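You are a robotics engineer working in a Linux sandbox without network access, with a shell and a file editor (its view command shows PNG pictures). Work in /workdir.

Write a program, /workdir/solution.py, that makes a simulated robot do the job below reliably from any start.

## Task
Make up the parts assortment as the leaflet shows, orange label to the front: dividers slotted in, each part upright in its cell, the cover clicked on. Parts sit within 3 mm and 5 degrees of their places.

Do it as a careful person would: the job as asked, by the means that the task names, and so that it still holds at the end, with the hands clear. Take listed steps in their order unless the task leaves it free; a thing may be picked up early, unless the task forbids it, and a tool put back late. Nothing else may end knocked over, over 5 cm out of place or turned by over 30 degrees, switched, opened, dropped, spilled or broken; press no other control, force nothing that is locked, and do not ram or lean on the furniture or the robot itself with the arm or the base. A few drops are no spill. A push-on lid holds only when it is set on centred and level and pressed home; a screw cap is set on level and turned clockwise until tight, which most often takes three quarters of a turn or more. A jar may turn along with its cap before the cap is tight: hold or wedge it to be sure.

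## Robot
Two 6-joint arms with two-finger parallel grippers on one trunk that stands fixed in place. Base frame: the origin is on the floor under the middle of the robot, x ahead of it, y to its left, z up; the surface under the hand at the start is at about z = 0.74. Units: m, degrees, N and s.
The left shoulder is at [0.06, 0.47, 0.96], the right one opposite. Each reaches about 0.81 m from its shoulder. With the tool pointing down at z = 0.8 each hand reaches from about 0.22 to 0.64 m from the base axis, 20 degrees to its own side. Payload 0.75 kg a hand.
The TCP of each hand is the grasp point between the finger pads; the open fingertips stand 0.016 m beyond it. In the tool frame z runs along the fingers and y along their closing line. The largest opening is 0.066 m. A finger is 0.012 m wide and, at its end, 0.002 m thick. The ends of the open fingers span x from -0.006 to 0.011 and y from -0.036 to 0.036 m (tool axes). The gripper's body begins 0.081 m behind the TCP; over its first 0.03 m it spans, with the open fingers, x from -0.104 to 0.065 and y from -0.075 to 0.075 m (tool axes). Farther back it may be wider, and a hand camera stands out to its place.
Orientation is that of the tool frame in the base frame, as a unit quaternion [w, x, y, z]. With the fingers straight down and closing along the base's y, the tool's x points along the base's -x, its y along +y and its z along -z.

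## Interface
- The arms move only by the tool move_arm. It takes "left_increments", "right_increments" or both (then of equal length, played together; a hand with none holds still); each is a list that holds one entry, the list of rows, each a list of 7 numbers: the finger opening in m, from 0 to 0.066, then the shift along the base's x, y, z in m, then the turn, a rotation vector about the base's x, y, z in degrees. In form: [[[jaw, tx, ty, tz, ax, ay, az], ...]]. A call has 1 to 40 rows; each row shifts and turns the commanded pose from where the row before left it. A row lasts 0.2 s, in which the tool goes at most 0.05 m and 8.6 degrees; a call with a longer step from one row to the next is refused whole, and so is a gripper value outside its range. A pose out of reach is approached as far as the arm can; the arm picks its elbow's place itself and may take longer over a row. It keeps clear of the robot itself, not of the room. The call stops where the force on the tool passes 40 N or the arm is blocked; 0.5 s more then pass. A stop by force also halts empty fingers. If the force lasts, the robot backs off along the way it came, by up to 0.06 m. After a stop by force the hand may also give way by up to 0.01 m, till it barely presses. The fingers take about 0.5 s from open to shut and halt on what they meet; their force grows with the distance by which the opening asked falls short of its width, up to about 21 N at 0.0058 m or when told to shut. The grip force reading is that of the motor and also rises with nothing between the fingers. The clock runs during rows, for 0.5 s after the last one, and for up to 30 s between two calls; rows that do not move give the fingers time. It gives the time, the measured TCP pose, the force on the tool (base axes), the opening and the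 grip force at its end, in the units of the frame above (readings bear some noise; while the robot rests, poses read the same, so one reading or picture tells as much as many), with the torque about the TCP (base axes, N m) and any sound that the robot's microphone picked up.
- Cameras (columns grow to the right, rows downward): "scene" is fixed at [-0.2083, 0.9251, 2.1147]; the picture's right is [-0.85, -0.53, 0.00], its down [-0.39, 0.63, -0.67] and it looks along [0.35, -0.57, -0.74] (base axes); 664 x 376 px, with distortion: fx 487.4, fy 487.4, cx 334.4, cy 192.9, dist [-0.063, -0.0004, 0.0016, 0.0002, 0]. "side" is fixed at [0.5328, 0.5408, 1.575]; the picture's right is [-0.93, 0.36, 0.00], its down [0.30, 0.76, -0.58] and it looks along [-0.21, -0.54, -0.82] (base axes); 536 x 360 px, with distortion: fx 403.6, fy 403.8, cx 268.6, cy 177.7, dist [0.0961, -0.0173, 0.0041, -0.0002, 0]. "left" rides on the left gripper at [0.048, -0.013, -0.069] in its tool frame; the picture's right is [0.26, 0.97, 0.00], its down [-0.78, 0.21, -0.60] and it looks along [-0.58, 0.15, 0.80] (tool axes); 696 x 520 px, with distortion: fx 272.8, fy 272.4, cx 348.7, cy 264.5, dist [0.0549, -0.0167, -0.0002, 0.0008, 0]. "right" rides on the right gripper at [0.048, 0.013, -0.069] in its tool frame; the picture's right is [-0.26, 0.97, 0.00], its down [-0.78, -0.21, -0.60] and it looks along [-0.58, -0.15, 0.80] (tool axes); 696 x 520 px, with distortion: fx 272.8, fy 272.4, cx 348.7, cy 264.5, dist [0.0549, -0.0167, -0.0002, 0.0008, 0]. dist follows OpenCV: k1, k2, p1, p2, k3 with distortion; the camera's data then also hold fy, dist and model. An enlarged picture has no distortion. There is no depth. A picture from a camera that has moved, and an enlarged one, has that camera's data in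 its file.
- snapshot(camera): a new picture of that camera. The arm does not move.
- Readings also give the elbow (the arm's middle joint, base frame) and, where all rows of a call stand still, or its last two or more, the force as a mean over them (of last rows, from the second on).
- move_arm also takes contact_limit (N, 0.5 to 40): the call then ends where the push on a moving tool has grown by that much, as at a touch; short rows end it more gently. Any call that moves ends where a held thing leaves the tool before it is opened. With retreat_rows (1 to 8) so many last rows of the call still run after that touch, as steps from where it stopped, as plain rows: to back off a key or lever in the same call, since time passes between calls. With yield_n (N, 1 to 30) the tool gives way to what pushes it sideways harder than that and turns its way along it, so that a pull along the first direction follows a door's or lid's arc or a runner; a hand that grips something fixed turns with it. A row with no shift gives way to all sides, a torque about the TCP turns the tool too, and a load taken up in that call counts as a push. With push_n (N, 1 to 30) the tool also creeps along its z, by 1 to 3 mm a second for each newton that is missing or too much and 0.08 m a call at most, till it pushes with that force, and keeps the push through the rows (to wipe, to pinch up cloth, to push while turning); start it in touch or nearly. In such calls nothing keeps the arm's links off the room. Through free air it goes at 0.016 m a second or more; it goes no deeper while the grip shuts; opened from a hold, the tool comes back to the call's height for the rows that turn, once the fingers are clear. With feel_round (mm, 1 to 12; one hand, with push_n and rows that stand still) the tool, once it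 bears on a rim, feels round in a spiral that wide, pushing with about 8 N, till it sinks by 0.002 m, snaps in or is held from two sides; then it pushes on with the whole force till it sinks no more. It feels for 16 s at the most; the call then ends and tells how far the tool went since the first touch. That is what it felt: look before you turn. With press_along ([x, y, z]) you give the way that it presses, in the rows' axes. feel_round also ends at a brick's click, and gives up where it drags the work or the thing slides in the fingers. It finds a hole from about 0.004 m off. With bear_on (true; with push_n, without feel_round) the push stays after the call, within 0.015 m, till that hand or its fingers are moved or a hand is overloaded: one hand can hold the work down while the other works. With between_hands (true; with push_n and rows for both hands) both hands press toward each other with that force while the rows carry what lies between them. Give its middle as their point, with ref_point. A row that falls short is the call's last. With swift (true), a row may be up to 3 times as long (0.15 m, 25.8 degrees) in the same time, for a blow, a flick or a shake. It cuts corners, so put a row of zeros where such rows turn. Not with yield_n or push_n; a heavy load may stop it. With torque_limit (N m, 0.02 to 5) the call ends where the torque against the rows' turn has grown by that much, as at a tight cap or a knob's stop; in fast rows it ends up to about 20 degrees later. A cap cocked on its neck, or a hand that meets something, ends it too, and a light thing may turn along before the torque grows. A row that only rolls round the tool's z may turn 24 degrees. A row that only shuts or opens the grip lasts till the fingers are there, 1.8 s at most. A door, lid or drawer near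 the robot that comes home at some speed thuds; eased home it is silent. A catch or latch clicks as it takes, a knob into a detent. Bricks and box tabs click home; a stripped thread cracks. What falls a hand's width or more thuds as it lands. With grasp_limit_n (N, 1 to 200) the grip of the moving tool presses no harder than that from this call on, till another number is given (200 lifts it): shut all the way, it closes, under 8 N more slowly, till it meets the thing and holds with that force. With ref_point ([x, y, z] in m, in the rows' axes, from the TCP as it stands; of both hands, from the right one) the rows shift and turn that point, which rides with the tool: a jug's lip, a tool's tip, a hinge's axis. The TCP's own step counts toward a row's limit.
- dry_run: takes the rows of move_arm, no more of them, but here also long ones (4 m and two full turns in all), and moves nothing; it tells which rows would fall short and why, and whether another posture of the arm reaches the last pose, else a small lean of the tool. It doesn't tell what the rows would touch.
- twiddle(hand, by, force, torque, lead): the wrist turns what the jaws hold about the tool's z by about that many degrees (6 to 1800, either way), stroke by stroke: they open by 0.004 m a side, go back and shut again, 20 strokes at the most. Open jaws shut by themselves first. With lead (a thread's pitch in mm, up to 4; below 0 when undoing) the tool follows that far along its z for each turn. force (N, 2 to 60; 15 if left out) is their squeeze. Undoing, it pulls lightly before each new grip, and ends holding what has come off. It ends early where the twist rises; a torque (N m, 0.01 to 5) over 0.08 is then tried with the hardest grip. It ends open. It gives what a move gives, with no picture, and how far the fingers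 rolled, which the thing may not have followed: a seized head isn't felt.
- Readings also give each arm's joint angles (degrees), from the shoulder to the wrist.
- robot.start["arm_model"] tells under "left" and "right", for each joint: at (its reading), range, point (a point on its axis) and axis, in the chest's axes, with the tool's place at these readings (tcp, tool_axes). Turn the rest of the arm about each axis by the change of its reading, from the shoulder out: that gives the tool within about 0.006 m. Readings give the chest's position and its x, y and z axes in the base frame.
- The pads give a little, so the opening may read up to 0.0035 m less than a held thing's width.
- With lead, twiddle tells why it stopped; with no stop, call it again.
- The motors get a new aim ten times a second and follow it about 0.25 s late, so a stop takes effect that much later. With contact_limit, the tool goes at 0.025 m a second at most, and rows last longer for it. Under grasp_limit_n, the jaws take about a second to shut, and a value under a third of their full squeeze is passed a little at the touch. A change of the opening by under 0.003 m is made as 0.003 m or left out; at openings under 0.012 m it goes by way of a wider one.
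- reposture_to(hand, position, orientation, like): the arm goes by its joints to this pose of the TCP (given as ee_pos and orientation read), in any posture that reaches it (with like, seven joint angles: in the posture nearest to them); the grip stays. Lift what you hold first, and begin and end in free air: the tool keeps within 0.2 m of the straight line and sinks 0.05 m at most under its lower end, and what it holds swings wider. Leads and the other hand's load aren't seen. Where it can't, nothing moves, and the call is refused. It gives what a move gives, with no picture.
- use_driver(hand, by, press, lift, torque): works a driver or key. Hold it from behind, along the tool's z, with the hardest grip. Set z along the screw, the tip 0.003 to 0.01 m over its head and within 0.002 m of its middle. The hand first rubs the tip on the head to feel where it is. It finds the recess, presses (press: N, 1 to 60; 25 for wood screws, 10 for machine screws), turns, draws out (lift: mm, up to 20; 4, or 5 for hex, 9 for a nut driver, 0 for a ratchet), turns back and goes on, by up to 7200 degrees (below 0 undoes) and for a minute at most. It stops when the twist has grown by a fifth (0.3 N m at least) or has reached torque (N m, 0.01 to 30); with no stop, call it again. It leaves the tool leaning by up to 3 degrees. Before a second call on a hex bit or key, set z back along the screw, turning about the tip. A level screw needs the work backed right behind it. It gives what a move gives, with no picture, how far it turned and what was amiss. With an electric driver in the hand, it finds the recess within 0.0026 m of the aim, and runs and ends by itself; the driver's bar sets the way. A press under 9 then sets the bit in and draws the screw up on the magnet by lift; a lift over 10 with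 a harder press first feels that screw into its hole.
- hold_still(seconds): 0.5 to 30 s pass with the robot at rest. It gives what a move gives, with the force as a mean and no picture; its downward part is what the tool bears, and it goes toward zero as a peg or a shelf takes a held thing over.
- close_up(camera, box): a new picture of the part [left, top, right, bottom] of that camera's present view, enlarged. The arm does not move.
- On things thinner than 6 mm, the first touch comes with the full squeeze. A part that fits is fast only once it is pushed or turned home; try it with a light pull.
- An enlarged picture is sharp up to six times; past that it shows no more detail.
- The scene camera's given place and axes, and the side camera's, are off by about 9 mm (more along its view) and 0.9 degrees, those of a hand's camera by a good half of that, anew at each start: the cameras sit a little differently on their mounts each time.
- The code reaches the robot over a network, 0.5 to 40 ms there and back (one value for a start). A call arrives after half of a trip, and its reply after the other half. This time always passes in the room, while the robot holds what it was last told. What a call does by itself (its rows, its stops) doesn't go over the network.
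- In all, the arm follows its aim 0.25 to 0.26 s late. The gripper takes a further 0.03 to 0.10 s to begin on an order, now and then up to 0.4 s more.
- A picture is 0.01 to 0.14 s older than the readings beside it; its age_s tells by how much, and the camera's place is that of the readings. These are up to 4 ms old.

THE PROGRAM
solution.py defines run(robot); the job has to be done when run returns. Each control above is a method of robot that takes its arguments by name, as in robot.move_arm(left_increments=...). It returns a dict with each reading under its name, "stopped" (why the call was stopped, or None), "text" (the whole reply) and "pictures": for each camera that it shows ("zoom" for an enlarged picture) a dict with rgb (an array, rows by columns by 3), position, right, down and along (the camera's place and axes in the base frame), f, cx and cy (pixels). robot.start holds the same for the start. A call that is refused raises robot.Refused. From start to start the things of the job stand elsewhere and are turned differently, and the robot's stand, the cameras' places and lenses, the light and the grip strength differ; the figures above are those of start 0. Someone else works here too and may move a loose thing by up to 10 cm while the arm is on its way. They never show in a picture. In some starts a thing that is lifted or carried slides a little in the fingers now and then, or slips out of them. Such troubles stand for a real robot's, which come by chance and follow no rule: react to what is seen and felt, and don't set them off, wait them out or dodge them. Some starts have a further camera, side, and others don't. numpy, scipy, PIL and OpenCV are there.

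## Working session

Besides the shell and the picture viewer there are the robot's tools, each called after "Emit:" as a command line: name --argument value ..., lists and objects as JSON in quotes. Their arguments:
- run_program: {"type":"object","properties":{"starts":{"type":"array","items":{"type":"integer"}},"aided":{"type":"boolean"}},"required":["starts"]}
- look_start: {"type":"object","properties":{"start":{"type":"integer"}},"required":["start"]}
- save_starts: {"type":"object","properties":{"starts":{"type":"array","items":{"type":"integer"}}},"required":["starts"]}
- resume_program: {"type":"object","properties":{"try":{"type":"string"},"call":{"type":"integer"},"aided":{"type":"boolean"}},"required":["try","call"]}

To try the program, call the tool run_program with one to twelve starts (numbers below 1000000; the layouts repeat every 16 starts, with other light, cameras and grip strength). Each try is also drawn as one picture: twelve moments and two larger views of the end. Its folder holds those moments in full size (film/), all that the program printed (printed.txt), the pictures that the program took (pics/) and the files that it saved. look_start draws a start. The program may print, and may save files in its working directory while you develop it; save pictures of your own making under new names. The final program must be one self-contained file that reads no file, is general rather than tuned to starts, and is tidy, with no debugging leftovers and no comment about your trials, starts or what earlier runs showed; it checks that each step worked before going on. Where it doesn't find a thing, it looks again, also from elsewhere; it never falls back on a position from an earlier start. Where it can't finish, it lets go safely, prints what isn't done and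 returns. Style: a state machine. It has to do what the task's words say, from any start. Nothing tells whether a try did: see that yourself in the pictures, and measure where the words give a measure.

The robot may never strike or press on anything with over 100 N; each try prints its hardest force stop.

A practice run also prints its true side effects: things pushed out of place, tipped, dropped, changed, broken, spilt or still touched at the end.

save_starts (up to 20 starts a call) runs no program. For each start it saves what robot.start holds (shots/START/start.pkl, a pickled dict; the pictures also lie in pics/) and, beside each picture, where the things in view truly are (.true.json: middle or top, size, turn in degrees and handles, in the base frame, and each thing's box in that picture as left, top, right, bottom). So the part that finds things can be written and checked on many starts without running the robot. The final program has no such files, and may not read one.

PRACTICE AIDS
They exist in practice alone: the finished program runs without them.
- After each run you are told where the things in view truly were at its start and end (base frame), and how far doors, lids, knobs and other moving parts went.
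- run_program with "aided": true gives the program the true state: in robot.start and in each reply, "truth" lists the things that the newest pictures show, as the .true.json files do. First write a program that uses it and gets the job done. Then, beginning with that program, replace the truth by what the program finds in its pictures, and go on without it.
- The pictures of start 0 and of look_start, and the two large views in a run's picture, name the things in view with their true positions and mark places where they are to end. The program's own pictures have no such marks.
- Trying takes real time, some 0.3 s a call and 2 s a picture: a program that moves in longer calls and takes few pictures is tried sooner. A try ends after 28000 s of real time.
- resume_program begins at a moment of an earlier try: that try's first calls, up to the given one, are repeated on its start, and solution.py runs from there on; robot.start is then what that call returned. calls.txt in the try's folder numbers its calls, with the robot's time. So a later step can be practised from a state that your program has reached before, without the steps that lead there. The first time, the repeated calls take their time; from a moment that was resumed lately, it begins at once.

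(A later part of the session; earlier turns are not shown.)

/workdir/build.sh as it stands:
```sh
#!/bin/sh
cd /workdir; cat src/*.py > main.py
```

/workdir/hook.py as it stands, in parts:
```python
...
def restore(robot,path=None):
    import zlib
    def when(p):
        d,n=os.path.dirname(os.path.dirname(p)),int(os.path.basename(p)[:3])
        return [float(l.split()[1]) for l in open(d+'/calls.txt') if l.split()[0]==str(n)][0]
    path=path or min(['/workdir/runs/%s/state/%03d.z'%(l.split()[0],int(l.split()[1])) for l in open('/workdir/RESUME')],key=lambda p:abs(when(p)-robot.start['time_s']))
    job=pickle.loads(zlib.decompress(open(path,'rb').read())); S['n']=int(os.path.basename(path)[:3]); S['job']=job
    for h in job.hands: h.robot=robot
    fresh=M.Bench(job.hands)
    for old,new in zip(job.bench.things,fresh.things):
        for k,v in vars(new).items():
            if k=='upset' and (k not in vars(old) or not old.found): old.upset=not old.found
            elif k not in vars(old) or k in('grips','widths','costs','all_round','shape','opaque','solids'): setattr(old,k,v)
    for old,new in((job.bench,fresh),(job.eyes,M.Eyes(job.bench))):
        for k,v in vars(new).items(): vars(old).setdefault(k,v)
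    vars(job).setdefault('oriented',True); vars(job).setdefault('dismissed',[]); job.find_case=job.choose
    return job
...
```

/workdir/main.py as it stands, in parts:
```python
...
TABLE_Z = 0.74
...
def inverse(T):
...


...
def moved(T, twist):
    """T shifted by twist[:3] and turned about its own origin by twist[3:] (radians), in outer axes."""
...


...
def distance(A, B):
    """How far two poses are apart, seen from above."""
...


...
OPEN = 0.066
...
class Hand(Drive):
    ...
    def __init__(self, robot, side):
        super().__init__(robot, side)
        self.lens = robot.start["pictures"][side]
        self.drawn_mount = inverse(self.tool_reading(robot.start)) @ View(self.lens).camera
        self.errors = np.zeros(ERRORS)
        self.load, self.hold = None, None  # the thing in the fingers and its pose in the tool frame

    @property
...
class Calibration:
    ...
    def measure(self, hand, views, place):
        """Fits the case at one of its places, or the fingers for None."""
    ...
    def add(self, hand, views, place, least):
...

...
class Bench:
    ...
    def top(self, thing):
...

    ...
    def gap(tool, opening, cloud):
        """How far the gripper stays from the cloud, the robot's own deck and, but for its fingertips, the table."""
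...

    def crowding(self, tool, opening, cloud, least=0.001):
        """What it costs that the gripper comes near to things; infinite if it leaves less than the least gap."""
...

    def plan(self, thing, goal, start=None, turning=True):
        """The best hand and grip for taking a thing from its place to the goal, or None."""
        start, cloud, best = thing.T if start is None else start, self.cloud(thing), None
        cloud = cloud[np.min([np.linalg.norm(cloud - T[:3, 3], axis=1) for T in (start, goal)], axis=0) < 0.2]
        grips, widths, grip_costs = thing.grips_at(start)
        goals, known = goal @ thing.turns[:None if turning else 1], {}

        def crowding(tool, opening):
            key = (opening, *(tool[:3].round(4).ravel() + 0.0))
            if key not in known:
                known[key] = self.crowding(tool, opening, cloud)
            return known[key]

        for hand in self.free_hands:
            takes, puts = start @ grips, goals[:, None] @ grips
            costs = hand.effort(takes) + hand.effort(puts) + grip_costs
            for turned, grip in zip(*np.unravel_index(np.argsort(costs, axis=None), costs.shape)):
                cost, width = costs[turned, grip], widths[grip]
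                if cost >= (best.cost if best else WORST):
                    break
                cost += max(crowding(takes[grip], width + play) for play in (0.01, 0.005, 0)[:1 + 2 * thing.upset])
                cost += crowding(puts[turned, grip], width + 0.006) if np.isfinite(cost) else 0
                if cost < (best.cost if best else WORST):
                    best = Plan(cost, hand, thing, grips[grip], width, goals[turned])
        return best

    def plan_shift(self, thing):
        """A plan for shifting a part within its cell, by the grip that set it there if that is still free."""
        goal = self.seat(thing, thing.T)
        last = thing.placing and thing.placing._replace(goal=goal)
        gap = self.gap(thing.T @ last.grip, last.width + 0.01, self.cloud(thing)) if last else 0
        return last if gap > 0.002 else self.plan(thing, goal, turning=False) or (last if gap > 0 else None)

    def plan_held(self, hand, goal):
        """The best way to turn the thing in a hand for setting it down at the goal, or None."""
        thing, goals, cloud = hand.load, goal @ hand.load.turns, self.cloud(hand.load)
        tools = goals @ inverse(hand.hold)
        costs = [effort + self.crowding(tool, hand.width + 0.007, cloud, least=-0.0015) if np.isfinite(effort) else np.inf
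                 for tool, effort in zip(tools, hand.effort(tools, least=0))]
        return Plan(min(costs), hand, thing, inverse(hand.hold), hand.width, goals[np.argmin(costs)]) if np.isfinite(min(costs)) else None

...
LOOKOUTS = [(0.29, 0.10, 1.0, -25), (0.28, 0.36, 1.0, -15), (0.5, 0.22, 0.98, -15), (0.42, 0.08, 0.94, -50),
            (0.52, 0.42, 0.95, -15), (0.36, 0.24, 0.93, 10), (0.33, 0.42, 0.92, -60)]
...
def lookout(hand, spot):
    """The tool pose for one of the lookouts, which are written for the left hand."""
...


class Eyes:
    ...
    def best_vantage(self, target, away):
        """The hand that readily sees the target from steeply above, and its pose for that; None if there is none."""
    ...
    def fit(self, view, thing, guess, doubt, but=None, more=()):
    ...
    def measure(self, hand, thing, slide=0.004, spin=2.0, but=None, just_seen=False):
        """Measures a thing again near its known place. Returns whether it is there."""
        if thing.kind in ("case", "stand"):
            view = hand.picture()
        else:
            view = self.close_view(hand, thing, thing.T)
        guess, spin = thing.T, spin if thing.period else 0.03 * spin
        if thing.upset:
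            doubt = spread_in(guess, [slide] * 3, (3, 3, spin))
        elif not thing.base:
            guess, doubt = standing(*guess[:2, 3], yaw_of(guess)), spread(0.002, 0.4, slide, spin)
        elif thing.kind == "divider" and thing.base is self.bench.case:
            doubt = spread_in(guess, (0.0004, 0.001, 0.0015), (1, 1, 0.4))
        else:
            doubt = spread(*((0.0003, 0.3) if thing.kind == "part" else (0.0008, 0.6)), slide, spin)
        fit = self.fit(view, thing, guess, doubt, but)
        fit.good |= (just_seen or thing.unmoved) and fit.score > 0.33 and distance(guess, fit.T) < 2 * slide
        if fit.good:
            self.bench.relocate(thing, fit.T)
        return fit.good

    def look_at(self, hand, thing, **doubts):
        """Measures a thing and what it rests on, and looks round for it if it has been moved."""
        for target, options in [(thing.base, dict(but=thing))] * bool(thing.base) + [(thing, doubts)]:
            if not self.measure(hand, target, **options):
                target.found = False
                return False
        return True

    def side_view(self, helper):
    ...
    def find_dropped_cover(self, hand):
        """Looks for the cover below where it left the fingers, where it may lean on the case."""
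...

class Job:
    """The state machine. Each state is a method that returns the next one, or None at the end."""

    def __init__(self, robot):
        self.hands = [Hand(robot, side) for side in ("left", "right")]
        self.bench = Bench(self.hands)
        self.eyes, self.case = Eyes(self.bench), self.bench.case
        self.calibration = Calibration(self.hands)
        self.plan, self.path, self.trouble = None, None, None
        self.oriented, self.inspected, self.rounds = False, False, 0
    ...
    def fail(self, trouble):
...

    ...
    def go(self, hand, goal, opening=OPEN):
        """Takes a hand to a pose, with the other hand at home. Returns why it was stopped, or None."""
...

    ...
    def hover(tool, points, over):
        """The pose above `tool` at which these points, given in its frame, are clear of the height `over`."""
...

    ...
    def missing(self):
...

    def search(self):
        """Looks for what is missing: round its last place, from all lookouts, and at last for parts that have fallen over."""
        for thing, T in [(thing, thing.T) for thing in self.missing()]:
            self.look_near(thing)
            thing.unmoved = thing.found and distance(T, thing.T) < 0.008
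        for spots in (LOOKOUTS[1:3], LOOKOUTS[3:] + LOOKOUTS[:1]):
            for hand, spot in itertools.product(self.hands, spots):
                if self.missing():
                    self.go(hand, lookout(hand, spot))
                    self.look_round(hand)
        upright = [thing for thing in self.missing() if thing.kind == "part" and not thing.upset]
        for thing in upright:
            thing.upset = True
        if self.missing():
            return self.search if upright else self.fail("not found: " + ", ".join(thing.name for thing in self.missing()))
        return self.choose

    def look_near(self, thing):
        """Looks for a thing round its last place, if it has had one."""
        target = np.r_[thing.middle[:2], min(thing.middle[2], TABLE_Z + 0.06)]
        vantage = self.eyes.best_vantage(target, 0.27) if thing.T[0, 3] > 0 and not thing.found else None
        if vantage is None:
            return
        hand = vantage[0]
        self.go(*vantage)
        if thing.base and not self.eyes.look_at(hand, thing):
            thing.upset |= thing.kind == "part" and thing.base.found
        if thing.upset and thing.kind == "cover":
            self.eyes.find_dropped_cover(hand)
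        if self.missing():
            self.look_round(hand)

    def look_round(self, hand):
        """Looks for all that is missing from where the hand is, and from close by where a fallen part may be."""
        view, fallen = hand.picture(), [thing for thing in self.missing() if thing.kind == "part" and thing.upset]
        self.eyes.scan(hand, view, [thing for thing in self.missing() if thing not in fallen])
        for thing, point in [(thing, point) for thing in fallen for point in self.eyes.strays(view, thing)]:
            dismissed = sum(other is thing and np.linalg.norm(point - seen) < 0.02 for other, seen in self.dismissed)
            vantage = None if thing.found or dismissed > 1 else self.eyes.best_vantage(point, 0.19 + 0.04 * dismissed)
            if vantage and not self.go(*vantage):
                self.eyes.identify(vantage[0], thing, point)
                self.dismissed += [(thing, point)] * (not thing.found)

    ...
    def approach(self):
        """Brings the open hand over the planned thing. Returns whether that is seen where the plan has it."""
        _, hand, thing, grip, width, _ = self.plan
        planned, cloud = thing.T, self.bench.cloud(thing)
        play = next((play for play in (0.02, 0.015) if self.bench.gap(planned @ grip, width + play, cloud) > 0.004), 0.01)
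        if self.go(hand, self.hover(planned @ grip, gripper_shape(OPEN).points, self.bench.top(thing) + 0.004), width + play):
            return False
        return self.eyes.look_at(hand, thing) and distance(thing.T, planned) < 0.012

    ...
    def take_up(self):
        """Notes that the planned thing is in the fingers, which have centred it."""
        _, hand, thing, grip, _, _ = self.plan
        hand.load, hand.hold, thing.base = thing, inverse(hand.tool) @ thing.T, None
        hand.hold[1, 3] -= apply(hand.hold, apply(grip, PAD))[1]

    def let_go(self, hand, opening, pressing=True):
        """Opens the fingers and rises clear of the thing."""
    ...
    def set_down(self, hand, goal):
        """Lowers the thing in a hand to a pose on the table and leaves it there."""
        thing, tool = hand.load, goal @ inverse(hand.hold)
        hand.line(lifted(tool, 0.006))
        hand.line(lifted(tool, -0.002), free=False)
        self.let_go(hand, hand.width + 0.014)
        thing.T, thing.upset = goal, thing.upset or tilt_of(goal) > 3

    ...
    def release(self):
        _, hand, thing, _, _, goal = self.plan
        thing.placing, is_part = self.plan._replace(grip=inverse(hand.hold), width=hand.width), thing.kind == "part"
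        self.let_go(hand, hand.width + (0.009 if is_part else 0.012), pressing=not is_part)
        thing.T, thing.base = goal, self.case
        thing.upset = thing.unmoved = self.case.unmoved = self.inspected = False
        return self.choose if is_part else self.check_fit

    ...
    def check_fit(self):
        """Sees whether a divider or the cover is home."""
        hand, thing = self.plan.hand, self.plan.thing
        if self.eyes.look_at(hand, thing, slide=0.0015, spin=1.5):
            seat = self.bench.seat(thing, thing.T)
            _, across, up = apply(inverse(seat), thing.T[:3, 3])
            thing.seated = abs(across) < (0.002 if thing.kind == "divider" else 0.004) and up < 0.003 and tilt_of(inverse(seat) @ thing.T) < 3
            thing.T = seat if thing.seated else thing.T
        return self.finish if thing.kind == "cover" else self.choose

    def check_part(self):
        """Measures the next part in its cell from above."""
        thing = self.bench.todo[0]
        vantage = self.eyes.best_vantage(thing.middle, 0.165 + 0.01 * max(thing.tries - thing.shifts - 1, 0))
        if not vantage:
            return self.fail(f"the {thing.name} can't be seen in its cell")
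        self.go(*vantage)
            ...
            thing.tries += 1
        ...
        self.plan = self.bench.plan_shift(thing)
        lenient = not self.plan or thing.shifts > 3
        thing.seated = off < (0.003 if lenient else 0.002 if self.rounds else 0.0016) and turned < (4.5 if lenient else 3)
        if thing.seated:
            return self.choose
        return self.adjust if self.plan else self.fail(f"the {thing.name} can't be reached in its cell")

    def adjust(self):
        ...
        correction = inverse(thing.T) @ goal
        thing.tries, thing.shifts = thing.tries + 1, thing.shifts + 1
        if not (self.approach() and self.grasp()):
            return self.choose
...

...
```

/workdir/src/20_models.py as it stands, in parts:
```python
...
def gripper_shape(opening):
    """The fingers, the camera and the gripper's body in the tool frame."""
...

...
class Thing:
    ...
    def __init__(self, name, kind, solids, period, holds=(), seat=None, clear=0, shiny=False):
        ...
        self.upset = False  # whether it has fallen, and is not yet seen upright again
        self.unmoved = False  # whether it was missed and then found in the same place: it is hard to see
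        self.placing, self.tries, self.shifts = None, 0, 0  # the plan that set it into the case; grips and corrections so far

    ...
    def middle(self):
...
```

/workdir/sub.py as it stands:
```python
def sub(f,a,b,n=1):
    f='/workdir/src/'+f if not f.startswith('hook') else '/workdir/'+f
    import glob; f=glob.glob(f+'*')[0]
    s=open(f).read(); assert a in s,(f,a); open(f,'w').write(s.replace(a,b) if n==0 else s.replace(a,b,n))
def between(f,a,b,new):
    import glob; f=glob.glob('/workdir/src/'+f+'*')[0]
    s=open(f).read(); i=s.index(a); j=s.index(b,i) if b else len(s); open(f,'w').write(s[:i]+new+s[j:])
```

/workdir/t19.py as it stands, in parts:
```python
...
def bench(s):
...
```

View /workdir/my/m.png

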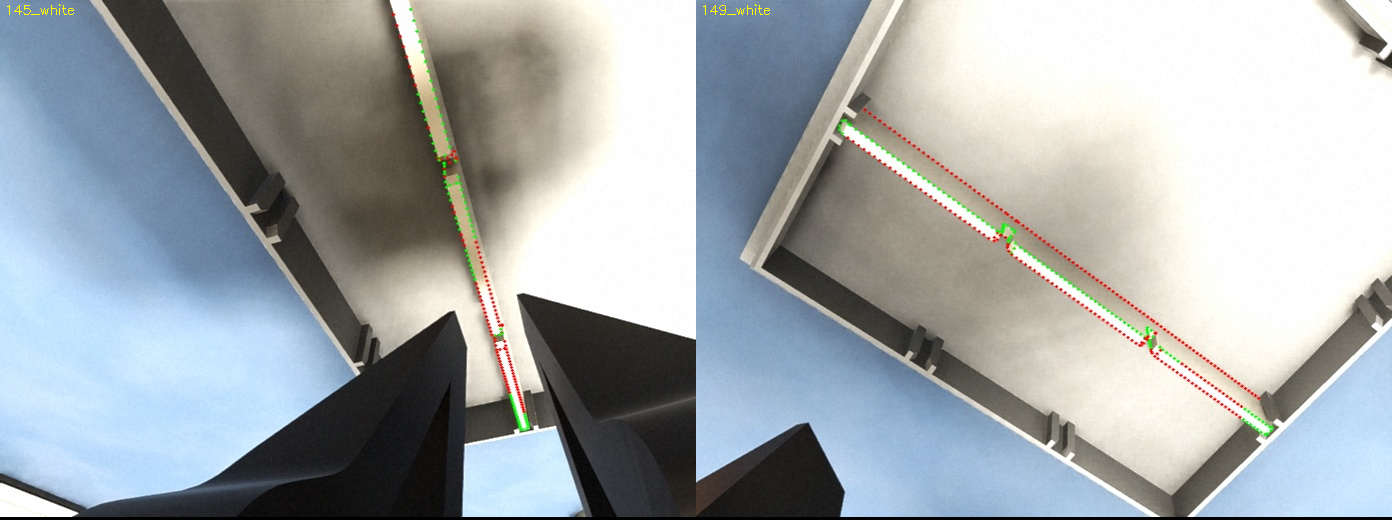

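```bash
cd /workdir && cat > /tmp/e8.py <<'EOF'
from sub import *
sub('20','''        self.unmoved = False  # whether it was missed and then found in the same place: it is hard to see
''','''        self.faint = False  # whether it has proved hard to see, so that less of its outline will do
''')
sub('70','(just_seen or thing.unmoved) and fit.score > 0.33','(just_seen or thing.faint) and fit.score > 0.3')
sub('80','thing.upset = thing.unmoved = self.case.unmoved = self.inspected = False','thing.upset = thing.faint = self.case.faint = self.inspected = False')
between('80','    def search(self):','    def look_round(','''    def search(self):
        """Looks for what is missing: round its last place, from all lookouts, and then again as a faint or fallen thing."""
        for thing, T in [(thing, thing.T) for thing in self.missing()]:
            self.look_near(thing)
            thing.faint = distance(T, thing.T) < 0.008 if thing.found else thing.faint
        for spots in (LOOKOUTS[1:3], LOOKOUTS[3:] + LOOKOUTS[:1]):
            for hand, spot in itertools.product(self.hands, spots):
                if any(thing.kind != "divider" for thing in self.missing()):
                    self.go(hand, lookout(hand, spot))
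                    self.look_round(hand)
        if not self.missing():
            return self.choose
        if all(thing.faint for thing in self.missing()):
            return self.fail("these were not found: " + ", ".join(thing.name for thing in self.missing()))
        for thing in self.missing():
            thing.faint, thing.upset = True, thing.upset or thing.kind == "part"
        return self.search

    def look_near(self, thing):
        """Looks for a thing round its last place, if it has had one."""
        target = np.r_[thing.middle[:2], min(thing.middle[2], TABLE_Z + 0.06)]
        vantage = self.eyes.best_vantage(target, 0.22 if thing.faint else 0.27) if thing.T[0, 3] > 0 and not thing.found else None
        if vantage is None:
            return
        hand = vantage[0]
        self.go(*vantage)
        if (thing.base or thing.faint) and not self.eyes.look_at(hand, thing):
            thing.upset |= thing.kind == "part" and self.case.found
        if thing.upset and thing.kind == "cover":
            self.eyes.find_dropped_cover(hand)
        if self.missing():
            self.look_round(hand)

''')
sub('80','if thing not in fallen])','if thing not in fallen and thing.kind != "divider"])')
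sub('80','if self.eyes.look_at(hand, thing, slide=0.0015, spin=1.5):','if self.eyes.look_at(hand, thing, slide=0.0015, spin=1.5, just_seen=True):')
sub('70','''    def look_at(self, hand, thing, **doubts):
        """Measures a thing and what it rests on, and looks round for it if it has been moved."""
        for target, options in [(thing.base, dict(but=thing))] * bool(thing.base) + [(thing, doubts)]:
            if not self.measure(hand, target, **options):
                target.found = False
                return False
        return True
''','''    def look_at(self, hand, thing, just_seen=False, **doubts):
        """Measures what a thing rests on, and then the thing. What is not seen in its place counts as missing."""
        for target, options in [(thing.base, dict(but=thing))] * bool(thing.base) + [(thing, doubts)]:
            if not self.measure(hand, target, just_seen=just_seen, **options):
                target.found = False
                return False
        return True
''')
EOF
python3 /tmp/e8.py && sh build.sh && python3 - <<'EOF'
import glob,re,numpy as np,collections
out=collections.defaultdict(list)
for f in sorted(glob.glob('runs/03[3-9]_*/log.txt')+glob.glob('runs/04*_*/log.txt')):
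    if '036_' in f or '038_' in f or '039_' in f: continue
    seen=set()
    for l in open(f):
        m=re.match(r'\s+fit (\d+) load (\w+) .* OK .* d \[(.*)\]',l)
        if m and m[1] not in seen:
            d=np.array(m[3].split(),float)
            if np.linalg.norm(d[:3])>3.5 or np.linalg.norm(d[3:5])>4: seen.add(m[1]); out[f[5:-8]].append('%s@%s %.0fmm/%.0f°'%(m[2],m[1],np.linalg.norm(d[:3]),np.linalg.norm(d[3:5])))
for k,v in out.items(): print(k,v)
EOF
```

```text
033_start18 ['white@117 1mm/5°', 'orange@176 8mm/1°']
033_start24 ['white@127 0mm/5°', 'black@426 4mm/1°']
033_start25 ['orange@169 5mm/1°']
033_start26 ['orange@196 5mm/1°', 'orange@226 12mm/1°', 'yellow@262 1mm/5°']
033_start27 ['white@116 2mm/5°', 'cover@549 4mm/1°']
035_start40 ['gold@375 5mm/1°', 'cover@508 4mm/2°']
035_start41 ['white@153 0mm/4°', 'white@161 1mm/4°', 'orange@224 8mm/2°', 'orange@252 4mm/2°']
035_start42 ['orange@191 6mm/2°', 'orange@221 4mm/2°', 'yellow@264 5mm/1°', 'gold@419 4mm/0°', 'black@469 11mm/26°']
035_start43 ['orange@207 6mm/1°', 'cover@581 8mm/1°']
035_start44 ['cover@515 5mm/2°', 'cover@523 7mm/4°']
035_start48 ['orange@193 4mm/1°', 'orange@221 9mm/1°']
035_start49 ['yellow@83 4mm/0°', 'white@158 1mm/4°', 'orange@250 4mm/1°']
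035_start50 ['orange@160 10mm/1°']
035_start51 ['orange@156 9mm/1°', 'orange@186 4mm/1°']
037_start46 ['cover@610 9mm/6°']
040_start52 ['red@76 11mm/20°']
040_start53 ['cover@539 4mm/2°', 'cover@547 5mm/2°']
040_start54 ['gold@418 4mm/2°']
040_start55 ['white@174 1mm/6°', 'white@184 1mm/5°']
040_start56 ['white@101 2mm/4°', 'black@509 4mm/1°']
040_start57 ['pink@425 4mm/1°', 'gold@500 5mm/1°']
040_start58 ['orange@192 6mm/2°', 'yellow@247 4mm/2°', 'pink@368 4mm/1°']
040_start60 ['orange@163 2mm/4°', 'cover@517 4mm/2°', 'cover@525 6mm/1°']
040_start61 ['white@97 1mm/5°', 'orange@190 4mm/2°', 'cream@416 5mm/1°']
040_start62 ['cover@538 10mm/10°', 'cover@540 5mm/0°']
041_start59 ['white@151 1mm/4°', 'white@164 2mm/6°', 'cream@510 9mm/25°', 'cream@515 7mm/25°']
041_start63 ['cream@404 10mm/26°', 'cover@554 4mm/0°']
041_start64 ['orange@205 4mm/6°']
041_start65 ['white@182 0mm/4°', 'cover@615 4mm/2°', 'cover@617 8mm/4°', 'cover@623 8mm/2°']
041_start66 ['white@94 1mm/6°', 'white@141 1mm/5°', 'white@149 1mm/5°', 'orange@179 7mm/1°', 'orange@206 4mm/1°', 'copper@358 5mm/0°', 'gold@409 8mm/3°']
041_start67 ['cover@475 4mm/1°']
041_start68 ['silver@86 4mm/1°', 'orange@197 5mm/1°']
041_start69 ['orange@184 5mm/1°', 'orange@215 4mm/1°']
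041_start70 ['white@137 1mm/4°', 'orange@178 4mm/1°', 'yellow@229 4mm/7°', 'gold@392 4mm/8°', 'gold@394 9mm/6°']
041_start71 ['white@164 1mm/5°', 'green@393 4mm/0°']
041_start72 ['orange@194 4mm/1°']
```

```bash
cd /workdir && cat > chk.py <<'EOF'
import glob,re,sys,numpy as np,collections
first=[];last=[];diff=[];after=[];yaw=[]; byname=collections.defaultdict(list)
for f in sorted(sum([glob.glob('runs/%s_*/log.txt'%a) for a in sys.argv[1:]],[])):
    seq=collections.defaultdict(list)
    for l in open(f):
        m=re.match(r'\s+CHECK (\w+) .*(True|False) \[(.*)\]',l)
        if m and m[1] not in('white','orange','cover'): seq[m[1]].append((m[2]=='True',np.array(m[3].split(),float)))
    for k,s in seq.items():
        first.append(np.hypot(*s[0][1][:2])); last.append(np.hypot(*s[-1][1][:2])); byname[k].append(first[-1])
        if k in('silver','pink','yellow','gold'): yaw.append(abs(s[-1][1][5]))
        for a,b in zip(s,s[1:]):
            if a[0]: diff.append((np.hypot(*(a[1]-b[1])[:2]),k,f[5:-8]))
            else: after.append(np.hypot(*b[1][:2]))
P=lambda x:np.percentile(x,[50,75,90,97,100]).round(1)
print('first',len(first),P(first),'last',P(last),'after adjust',len(after),P(after),'yaw',P(yaw)); print('repeat',P([d[0] for d in diff]),[(round(d[0],1),*d[1:]) for d in sorted(diff)[-8:]])
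print({k:round(float(np.mean(v)),1) for k,v in byname.items()})
EOF
python3 chk.py 035 040 041
```

```text
first 287 [0.9 1.3 1.9 2.7 5.2] last [0.8 1.1 1.4 1.7 2.8] after adjust 74 [1.2 1.9 2.8 3.9 4.8] yaw [0.3 0.5 0.9 1.2 1.9]
repeat [0.3 0.6 0.9 1.2 2.7] [(np.float64(1.2), 'pink', '041_start59'), (np.float64(1.2), 'gold', '040_start54'), (np.float64(1.4), 'pink', '041_start63'), (np.float64(1.5), 'black', '041_start70'), (np.float64(1.6), 'pink', '041_start59'), (np.float64(2.2), 'gold', '041_start63'), (np.float64(2.3), 'black', '041_start64'), (np.float64(2.7), 'gold', '041_start59')]
{'yellow': 1.3, 'red': 1.6, 'silver': 1.0, 'pink': 0.8, 'copper': 0.7, 'green': 0.7, 'gold': 1.1, 'cream': 1.1, 'black': 1.1}
```

```bash
cd /workdir && grep -E "CHECK.* True" runs/035_*/log.txt runs/04*/log.txt | python3 -c "
import sys,re,numpy as np
for l in sys.stdin:
    m=re.match(r'runs/(\w+)/.*CHECK (\w+) .*True \[(.*)\]',l); d=np.array(m[3].split(),float)
    if m[2] not in('white','orange','cover') and np.hypot(*d[:2])>2.0: print(m[1],m[2],d[:2])
"; grep -E "^(ADJUST|PICK)|CHECK|trim|release|jaw" runs/041_start59/log.txt | sed -n '/gold/,$p' | cut -c1-150 | tail -42
```

```text
040_start56 cream [-0.1  2. ]
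040_start57 red [-2.  -2.1]
040_start57 red [-1.9 -2.1]
041_start65 red [-0.3  2.7]
041_start65 red [-0.   2.5]
041_start68 cream [-1.9  1.2]
  CHECK gold heat sink True [-1.1 -0.7 -0.3  0.  -0.  -0. ]
PICK 497 t661 cream rheostat left pitch 21 cost 4.2 (614.5 139.7 0.1 y-1.7 t0.2) -> (285.5 -6.7 3.5 y-103.5 t0.2)
   jaw 506 0.0 -> 36.5 moved [-0.21  0.97 -0.23]
   trim 518 True [1.4 0.0 -1.8] [-2.1 -0.3 -1.2] [-0.7 1.1 -1.6] [0.6 -0.2 -1.3]
 release 518 t692
   jaw 519 45.5 -> 45.4 moved [-0.86 -0.68 -0.08]
  CHECK cream rheostat True [ 0.1  0.8  0.2 -0.1 -0.2 -0. ]
PICK 523 t706 black knob right pitch 42 cost 7.8 (612.5 -15.4 -1.9 y-1.4 t0.1) -> (286.4 -62.3 2.7 y61.5 t0.3)
   jaw 533 0.0 -> 30.2 moved [ 0.6 -0.1  0.7]
   trim 546 True [-1.8 -2.5 -4.2] [-2.1 -2.1 -2.4] [1.4 1.9 0.4] [0.2 -0.2 -1.0]
 release 546 t738
   jaw 547 39.2 -> 39.4 moved [1.18 1.86 0.81]
  CHECK black knob True [ 0.4 -0.6 -0.4 -0.  -0.2  0. ]
  CHECK yellow transformer True [ 0.1  0.5 -1.2 -0.6  0.2 -0.2]
  CHECK red spool True [-1.1  0.   0.8  0.  -0.6  0. ]
  CHECK silver capacitor True [-1.4  1.1 -0.8 -0.2  0.3 -0. ]
  CHECK pink capacitor True [-0.4  1.1 -0.3 -0.2 -0.2  0.2]
  CHECK copper choke True [-0.5  1.4  0.  -0.3  0.1 -0. ]
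  CHECK green lamp True [ 0.2  0.9 -0.3  0.5 -0.1 -0. ]
  CHECK gold heat sink False [-2.1  1.8 -0.4 -0.   0.1 -1.7]
ADJUST 572 t772 gold heat sink left pitch 0 cost 3.6 (282.3 46.3 3.6 y89.6 t0.2) -> (284.4 44.5 4.0 y91.4 t0.2)
   jaw 580 0.0 -> 34.9 moved [-0.6   0.09  0.5 ]
   trim 587 True [3.8 -4.7 -1.3] [-0.8 0.9 -1.5] [-1.0 1.0 -1.5] [-0.1 -1.4 -0.7] [-1.3 2.6 -0.5] [1.0 -1.2 -0.6] [0.1 0.1 -0.5]
 release 587 t792
   jaw 588 43.9 -> 43.8 moved [-0.49 -0.31  0.11]
  CHECK gold heat sink True [-1.  -1.6 -0.6  0.1 -0.1 -0.1]
  CHECK cream rheostat True [ 0.2  0.6  0.3 -0.2 -0.4 -0. ]
  CHECK black knob True [ 0.2 -1.8 -0.2 -0.  -0.1 -0. ]
  CHECK yellow transformer True [ 0.3 -0.6 -1.3 -0.1  0.2  0.2]
  CHECK red spool True [-1.1 -0.3  0.8 -0.5 -0.7  0. ]
  CHECK silver capacitor True [-1.3  0.5 -1.  -0.1  0.3 -0.1]
  CHECK pink capacitor True [-0.6 -0.1 -0.1 -0.2 -0.1 -0.2]
  CHECK copper choke True [-0.2  1.2  0.  -0.1  0.1 -0. ]
  CHECK green lamp True [ 0.3  0.1 -0.3  0.6 -0.3 -0. ]
  CHECK gold heat sink True [-0.4 -1.5 -0.8 -0.  -0.3 -0. ]
  CHECK cream rheostat True [ 0.1  0.8  0.4 -0.4 -0.5 -0.1]
  CHECK black knob True [ 0.1 -1.9 -0.1 -0.1 -0.  -0.1]
PICK 625 t839 cover right pitch 0 cost 0.4 (587.2 -252.6 -0.3 y105.1 t0.0) -> (335.0 -6.3 12.2 y91.5 t0.4)
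   jaw 635 0.0 -> 13.4 moved [0.2 0.  0.3]
 release 657 t888
   jaw 659 25.4 -> 25.4 moved [2.48 3.82 3.76]
  CHECK cover True [0. 0. 0. 0. 0. 0.]
```

```bash
cd /workdir && for s in 040_start57 041_start65; do grep -E "^(ADJUST|PICK)|CHECK|trim|jaw|settle|load" runs/$s/log.txt | sed -n '/PICK.*red spool/,/PICK.*silver/p' | grep -v -E "settle.* True \[0.0 0.0 35" | sed -E 's/ c0\.[0-9]+ v[0-9.]+ n[0-9]+//' | cut -c1-140 | tail -n 40 | awk '!s[$1 $2]++ || $1=="CHECK"'; echo; done
```

```text
PICK 287 t407 red spool left pitch 7 cost 1.5 (335.1 160.7 0.2 y-0.4 t1.0) -> (393.4 -0.7 2.8 y0.6 t0.3)
   settle 292 True [-0.4 1.1 -2.7|-0.4] [0.9 0.3 -1.1|-0.0]
   jaw 293 0.0 -> 34.7 moved [ 0.03 -0.53 -0.1 ]
   fit 295 load red spool e0.86 OK (334.1 158.8 34.9 y0.5 t1.5) d [-1.15 -1.68  0.86 -1.6   1.36  1.09]
   fit 297 load red spool e0.84 OK (391.6 -0.5 34.0 y0.1 t0.3) d [-0.29  0.39  0.03 -0.02 -0.08 -0.51]
   settle 298 True [1.3 1.3 -4.0|0.8]
   fit 301 load red spool e0.85 OK (394.1 -0.2 6.2 y0.9 t0.4) d [-0.11 -0.28  0.06 -0.35 -0.07  0.03]
   trim 305 True [-1.0 1.0 -1.3] [0.8 -1.5 -0.9] [-0.2 1.1 -1.1] [-0.3 -0.9 -0.8] [-0.4 -0.1 -0.7]
   jaw 306 43.7 -> 44.1 moved [-0.48  0.39 -0.04]
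  CHECK red spool False [ 2.8  1.   0.4 -0.2 -0.4 -0. ]
ADJUST 310 t433 red spool left pitch 7 cost 1.3 (396.1 1.3 3.3 y0.7 t0.6) -> (393.3 0.3 3.0 y0.7 t0.2)
   settle 318 True [1.0 1.5 1.3|0.1] [1.5 -0.4 -0.2|0.3] [0.2 1.5 -0.7|0.1] [-1.8 -0.5 -0.5|-0.2] [-0.4 1.0 -0.4|-0.2]
   jaw 319 0.0 -> 35.5 moved [-0.07 -0.1   0.12]
   trim 326 True [-2.1 -1.2 -1.4] [0.4 0.7 -1.9] [-1.8 -0.7 -1.9] [0.8 0.7 -1.7] [0.2 0.1 -1.8] [-1.0 0.6 -0.7] [0.0 -0.0 -0.4]
   jaw 327 44.5 -> 44.5 moved [-0.41  0.49 -0.07]
  CHECK red spool False [-1.8 -0.6  0.6 -0.2 -0.4 -0. ]
ADJUST 331 t450 red spool left pitch 7 cost 1.3 (391.8 -0.7 3.3 y0.6 t0.6) -> (393.6 -0.1 2.7 y0.7 t0.2)
   settle 335 True [-0.5 0.6 -0.5|-0.1]
   jaw 336 0.0 -> 35.5 moved [-0.41  0.39  0.03]
   trim 346 True [2.7 -0.8 -1.4] [1.0 0.8 -1.7] [0.8 -1.1 -2.3] [-0.4 -1.7 0.2] [-1.2 1.3 -0.1] [0.8 -0.7 0.2] [0.0 2.1 -0.2] [1.2 -1.6 -0.0
   jaw 347 44.5 -> 44.5 moved [1.29 0.31 0.21]
  CHECK red spool False [-2.2 -0.9  0.5 -0.2 -0.4 -0. ]
ADJUST 351 t467 red spool left pitch 7 cost 1.3 (391.1 -0.6 3.3 y0.7 t0.5) -> (393.2 0.3 2.8 y0.8 t0.2)
   settle 358 True [0.2 -1.2 -1.5|-0.0] [-1.1 0.5 -1.5|-0.1] [-1.4 0.5 -1.6|-0.1] [0.8 -0.9 1.4|0.1]
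   jaw 359 0.0 -> 34.7 moved [-0.37  0.    0.12]
   trim 366 True [2.9 -0.3 0.0] [-0.5 0.8 -0.8] [0.7 -1.5 -0.5] [-0.4 1.1 -1.0] [-0.8 -0.1 -1.2] [0.4 -0.8 -1.2] [0.7 0.2 -1.2]
   jaw 367 43.7 -> 43.7 moved [ 0.02 -1.28  0.43]
  CHECK red spool False [-1.1 -3.3  0.4 -0.3 -0.4 -0. ]
ADJUST 371 t482 red spool left pitch 7 cost 1.3 (392.3 -2.9 3.2 y0.7 t0.5) -> (393.3 0.4 2.8 y0.7 t0.3)
   settle 376 True [1.0 1.7 -1.0|-0.1] [0.4 -0.2 -0.3|-0.2]
   jaw 377 0.0 -> 35.5 moved [ 0.2 -0.   0.2]
   trim 379 True [2.1 1.1 -0.1] [0.2 -0.6 -0.2]
   jaw 380 44.5 -> 44.5 moved [ 0.62 -0.48  0.71]
  CHECK red spool True [-2.  -2.1  0.4 -0.2 -0.4 -0. ]
PICK 384 t493 silver capacitor left pitch 14 cost 0.7 (404.1 133.2 -3.4 y52.0 t0.1) -> (392.3 55.3 2.8 y90.7 t0.2)

PICK 294 t436 red spool left pitch 27 cost 2.7 (603.0 110.1 -1.6 y2.5 t1.1) -> (397.6 22.1 4.9 y-105.6 t0.1)
   settle 302 False [2.0 0.9 -0.7|-0.1] [1.7 2.7 -1.4|0.3] [-0.2 -0.7 2.1|0.1] [-0.0 -0.4 1.9|-0.0] [-0.2 0.9 2.1|-0.3]
   jaw 303 0.0 -> 34.5 moved [-0.61  0.99 -0.19]
   fit 305 load red spool e0.73 OK (602.3 111.6 33.5 y2.3 t0.2) d [-0.83  0.4  -0.5   0.24  0.43 -0.12]
   fit 307 load red spool e0.71 OK (399.9 21.5 55.1 y-105.8 t0.2) d [ 0.99 -1.22  0.64 -0.4   0.06 -0.24]
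   settle 309 True [-2.2 0.4 -4.0|0.5] [-1.4 -0.6 1.8|0.1]
   fit 312 load red spool e0.67 OK (399.3 20.5 9.5 y-105.0 t0.6) d [-0.13 -0.28 -0.15 -0.31  0.16  0.15]
   trim 316 True [-1.0 1.3 -2.2] [0.8 -1.4 -3.1] [1.2 -1.2 0.2] [0.1 1.0 -0.4] [-0.2 -0.0 -0.2]
   jaw 317 43.5 -> 43.5 moved [ 0.77 -0.63 -0.2 ]
  CHECK red spool False [ 2.6  0.6  0.2 -0.3 -0.3  0. ]
ADJUST 321 t468 red spool left pitch 28 cost 1.8 (400.0 22.5 4.9 y-105.7 t0.4) -> (397.4 21.9 4.7 y-105.7 t0.1)
   settle 327 True [-1.3 1.9 -0.2|-0.2] [1.5 -0.8 0.8|0.1] [1.2 0.1 -0.1|0.2]
   jaw 328 0.0 -> 34.5 moved [ 0.4  -0.31  0.  ]
   trim 335 True [-2.0 -0.8 -2.0] [-1.1 -2.3 -1.3] [0.3 0.5 -2.9] [-1.0 -0.8 -0.0] [-0.6 1.5 -1.1] [0.8 -1.9 -0.3] [-0.4 0.1 -0.9]
   jaw 336 43.5 -> 43.5 moved [ 0.07 -1.62  1.32]
  CHECK red spool False [ 0.4 -2.8 -0.1 -0.4 -0.1 -0. ]
ADJUST 340 t486 red spool left pitch 14 cost 3.0 (397.5 19.6 4.6 y-105.7 t0.4) -> (397.0 22.3 4.7 y-105.7 t0.1)
   settle 344 True [0.5 -0.8 1.2|-0.2]
   jaw 345 0.0 -> 34.7 moved [-0.56  0.33  0.31]
   trim 348 True [0.1 2.0 -0.2] [0.7 -0.7 0.0] [-0.2 0.3 -0.5]
   jaw 349 43.7 -> 43.7 moved [ 0.26 -0.81  0.47]
  CHECK red spool False [-0.6  2.6  0.2 -0.2 -0.4 -0. ]
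ADJUST 353 t498 red spool right pitch 21 cost 3.2 (396.8 24.8 4.8 y-105.7 t0.4) -> (397.4 22.2 4.6 y-105.7 t0.1)
   settle 361 True [-1.9 1.0 2.3|0.0] [-2.7 -0.3 2.2|-0.1] [0.1 0.8 1.7|-0.1] [-0.4 -0.6 1.1|-0.1]
   jaw 362 0.0 -> 34.5 moved [-0.2 -0.1  0.1]
   trim 370 True [0.7 -0.9 -1.6] [0.7 -0.8 -1.6] [0.7 -0.8 -1.7] [0.7 -0.7 -1.7] [-1.4 0.2 -2.0] [2.2 -0.9 1.2] [-1.6 0.6 0.4] [0.8 0.4 1.3]
   jaw 371 43.5 -> 43.5 moved [-1.1  -0.76 -0.36]
  CHECK red spool False [-1.6 -0.8 -0.8  0.4 -0.5 -0. ]
ADJUST 375 t519 red spool right pitch 22 cost 3.2 (397.2 23.1 6.3 y-105.7 t0.8) -> (398.8 23.9 7.1 y-105.6 t0.3)
   settle 380 True [-1.8 -1.2 -1.9|-0.3] [-1.1 1.0 -0.9|0.3]
   jaw 381 0.0 -> 34.8 moved [-0.17 -0.13  0.13]
   trim 387 True [2.7 5.0 1.8] [3.1 3.6 0.9] [-1.9 -1.9 -2.1] [3.1 2.9 1.5] [-1.6 -0.9 -0.6] [0.2 0.3 0.2]
   jaw 388 43.8 -> 43.8 moved [0.06 0.31 0.16]
  CHECK red spool True [-0.3  2.7  0.2  0.3 -0.6 -0. ]
PICK 392 t535 silver capacitor left pitch 0 cost 0.8 (347.5 256.6 -2.7 y10.9 t0.2) -> (398.4 78.0 5.2 y-90.7 t0.2)
```

```bash
cd /workdir && cat > /tmp/e9.py <<'EOF'
from sub import *
sub('50','''        self.load, self.hold = None, None  # the thing in the fingers and its pose in the tool frame
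''','''        self.load, self.hold, self.span = None, None, 0  # the thing in the fingers, its pose in the tool frame, its width
''')
sub('60','''    def plan(self, thing, goal, start=None, turning=True):''','''    def opening(self, tool, thing, width):
        """The opening that leaves the fingers as much room to the thing between them as to the things round them."""
        cloud = self.cloud(thing)
        return width + max(np.arange(0.007, 0.0215, 0.002), key=lambda play: min(play / 2, self.gap(tool, width + play, cloud) + 0.001))

    def plan(self, thing, goal, start=None, turning=True):''')
sub('60','self.crowding(tool, hand.width + 0.007, cloud, least=-0.0015)','self.crowding(tool, hand.span + 0.006, cloud, least=-0.0015)')
sub('60','inverse(hand.hold), hand.width, goals[np.argmin(costs)])','inverse(hand.hold), hand.span, goals[np.argmin(costs)])')
sub('80','''        planned, cloud = thing.T, self.bench.cloud(thing)
        play = next((play for play in (0.02, 0.015) if self.bench.gap(planned @ grip, width + play, cloud) > 0.004), 0.01)
        if self.go(hand, self.hover(planned @ grip, gripper_shape(OPEN).points, self.bench.top(thing) + 0.004), width + play):
''','''        planned, opening = thing.T, max(self.bench.opening(thing.T @ grip, thing, width), width + 0.009)
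        if self.go(hand, self.hover(planned @ grip, gripper_shape(OPEN).points, self.bench.top(thing) + 0.004), opening):
''')
sub('80','''        _, hand, thing, grip, _, _ = self.plan
        hand.load, hand.hold, thing.base = thing, inverse(hand.tool) @ thing.T, None
''','''        _, hand, thing, grip, width, _ = self.plan
        hand.load, hand.hold, hand.span, thing.base = thing, inverse(hand.tool) @ thing.T, min(width, hand.width + 0.004), None
''')
sub('80','''        self.let_go(hand, hand.width + 0.014)
''','''        self.let_go(hand, self.bench.opening(tool, thing, hand.span))
''')
sub('80','''        thing.placing, is_part = self.plan._replace(grip=inverse(hand.hold), width=hand.width), thing.kind == "part"
        self.let_go(hand, hand.width + (0.009 if is_part else 0.012), pressing=not is_part)
''','''        thing.placing, is_part = self.plan._replace(grip=inverse(hand.hold), width=hand.span), thing.kind == "part"
        self.let_go(hand, self.bench.opening(hand.tool, thing, hand.span) if is_part else hand.span + 0.012, pressing=not is_part)
''')
sub('60','last.width + 0.01, self.cloud(thing)) if last','last.width + 0.009, self.cloud(thing)) if last')
sub('80','''        lenient = not self.plan or thing.shifts > 3
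        thing.seated = off < (0.003 if lenient else 0.002 if self.rounds else 0.0016) and turned < (4.5 if lenient else 3)
        if thing.seated:
            return self.choose
        return self.adjust if self.plan else self.fail(f"the {thing.name} can't be reached in its cell")
''','''        share = min(0.53 + 0.13 * bool(self.rounds) + 0.08 * max(thing.shifts - 2, 0), 1) if self.plan else 1
        thing.seated = off < share * MOST_OFF and turned < share * MOST_TURNED
        if thing.seated:
            return self.choose
        return self.adjust if self.plan and thing.shifts < 10 else self.fail(f"the {thing.name} can't be centred in its cell")
''')
sub('80','''        """Measures the next part in its cell from above."""''','''        """Measures the next part in its cell from above. While it is easily shifted, it may use only a share of the tolerance."""''')
sub('80','0.01 * max(thing.tries - thing.shifts - 1, 0)','0.01 * max(thing.tries - 1, 0)')
sub('80','        thing.tries, thing.shifts = thing.tries + 1, thing.shifts + 1\n','        thing.shifts += 1\n')
sub('80','''
class Job:''','''
MOST_OFF, MOST_TURNED = 0.003, 5  # how far a part may be from its place


class Job:''')
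sub('hook.py',"    for h in job.hands: h.robot=robot\n","    for h in job.hands: h.robot=robot; vars(h).setdefault('span',0.04)\n")
EOF
python3 /tmp/e9.py && sh build.sh && python3 -c "import main"
```

```text
(no output)
```

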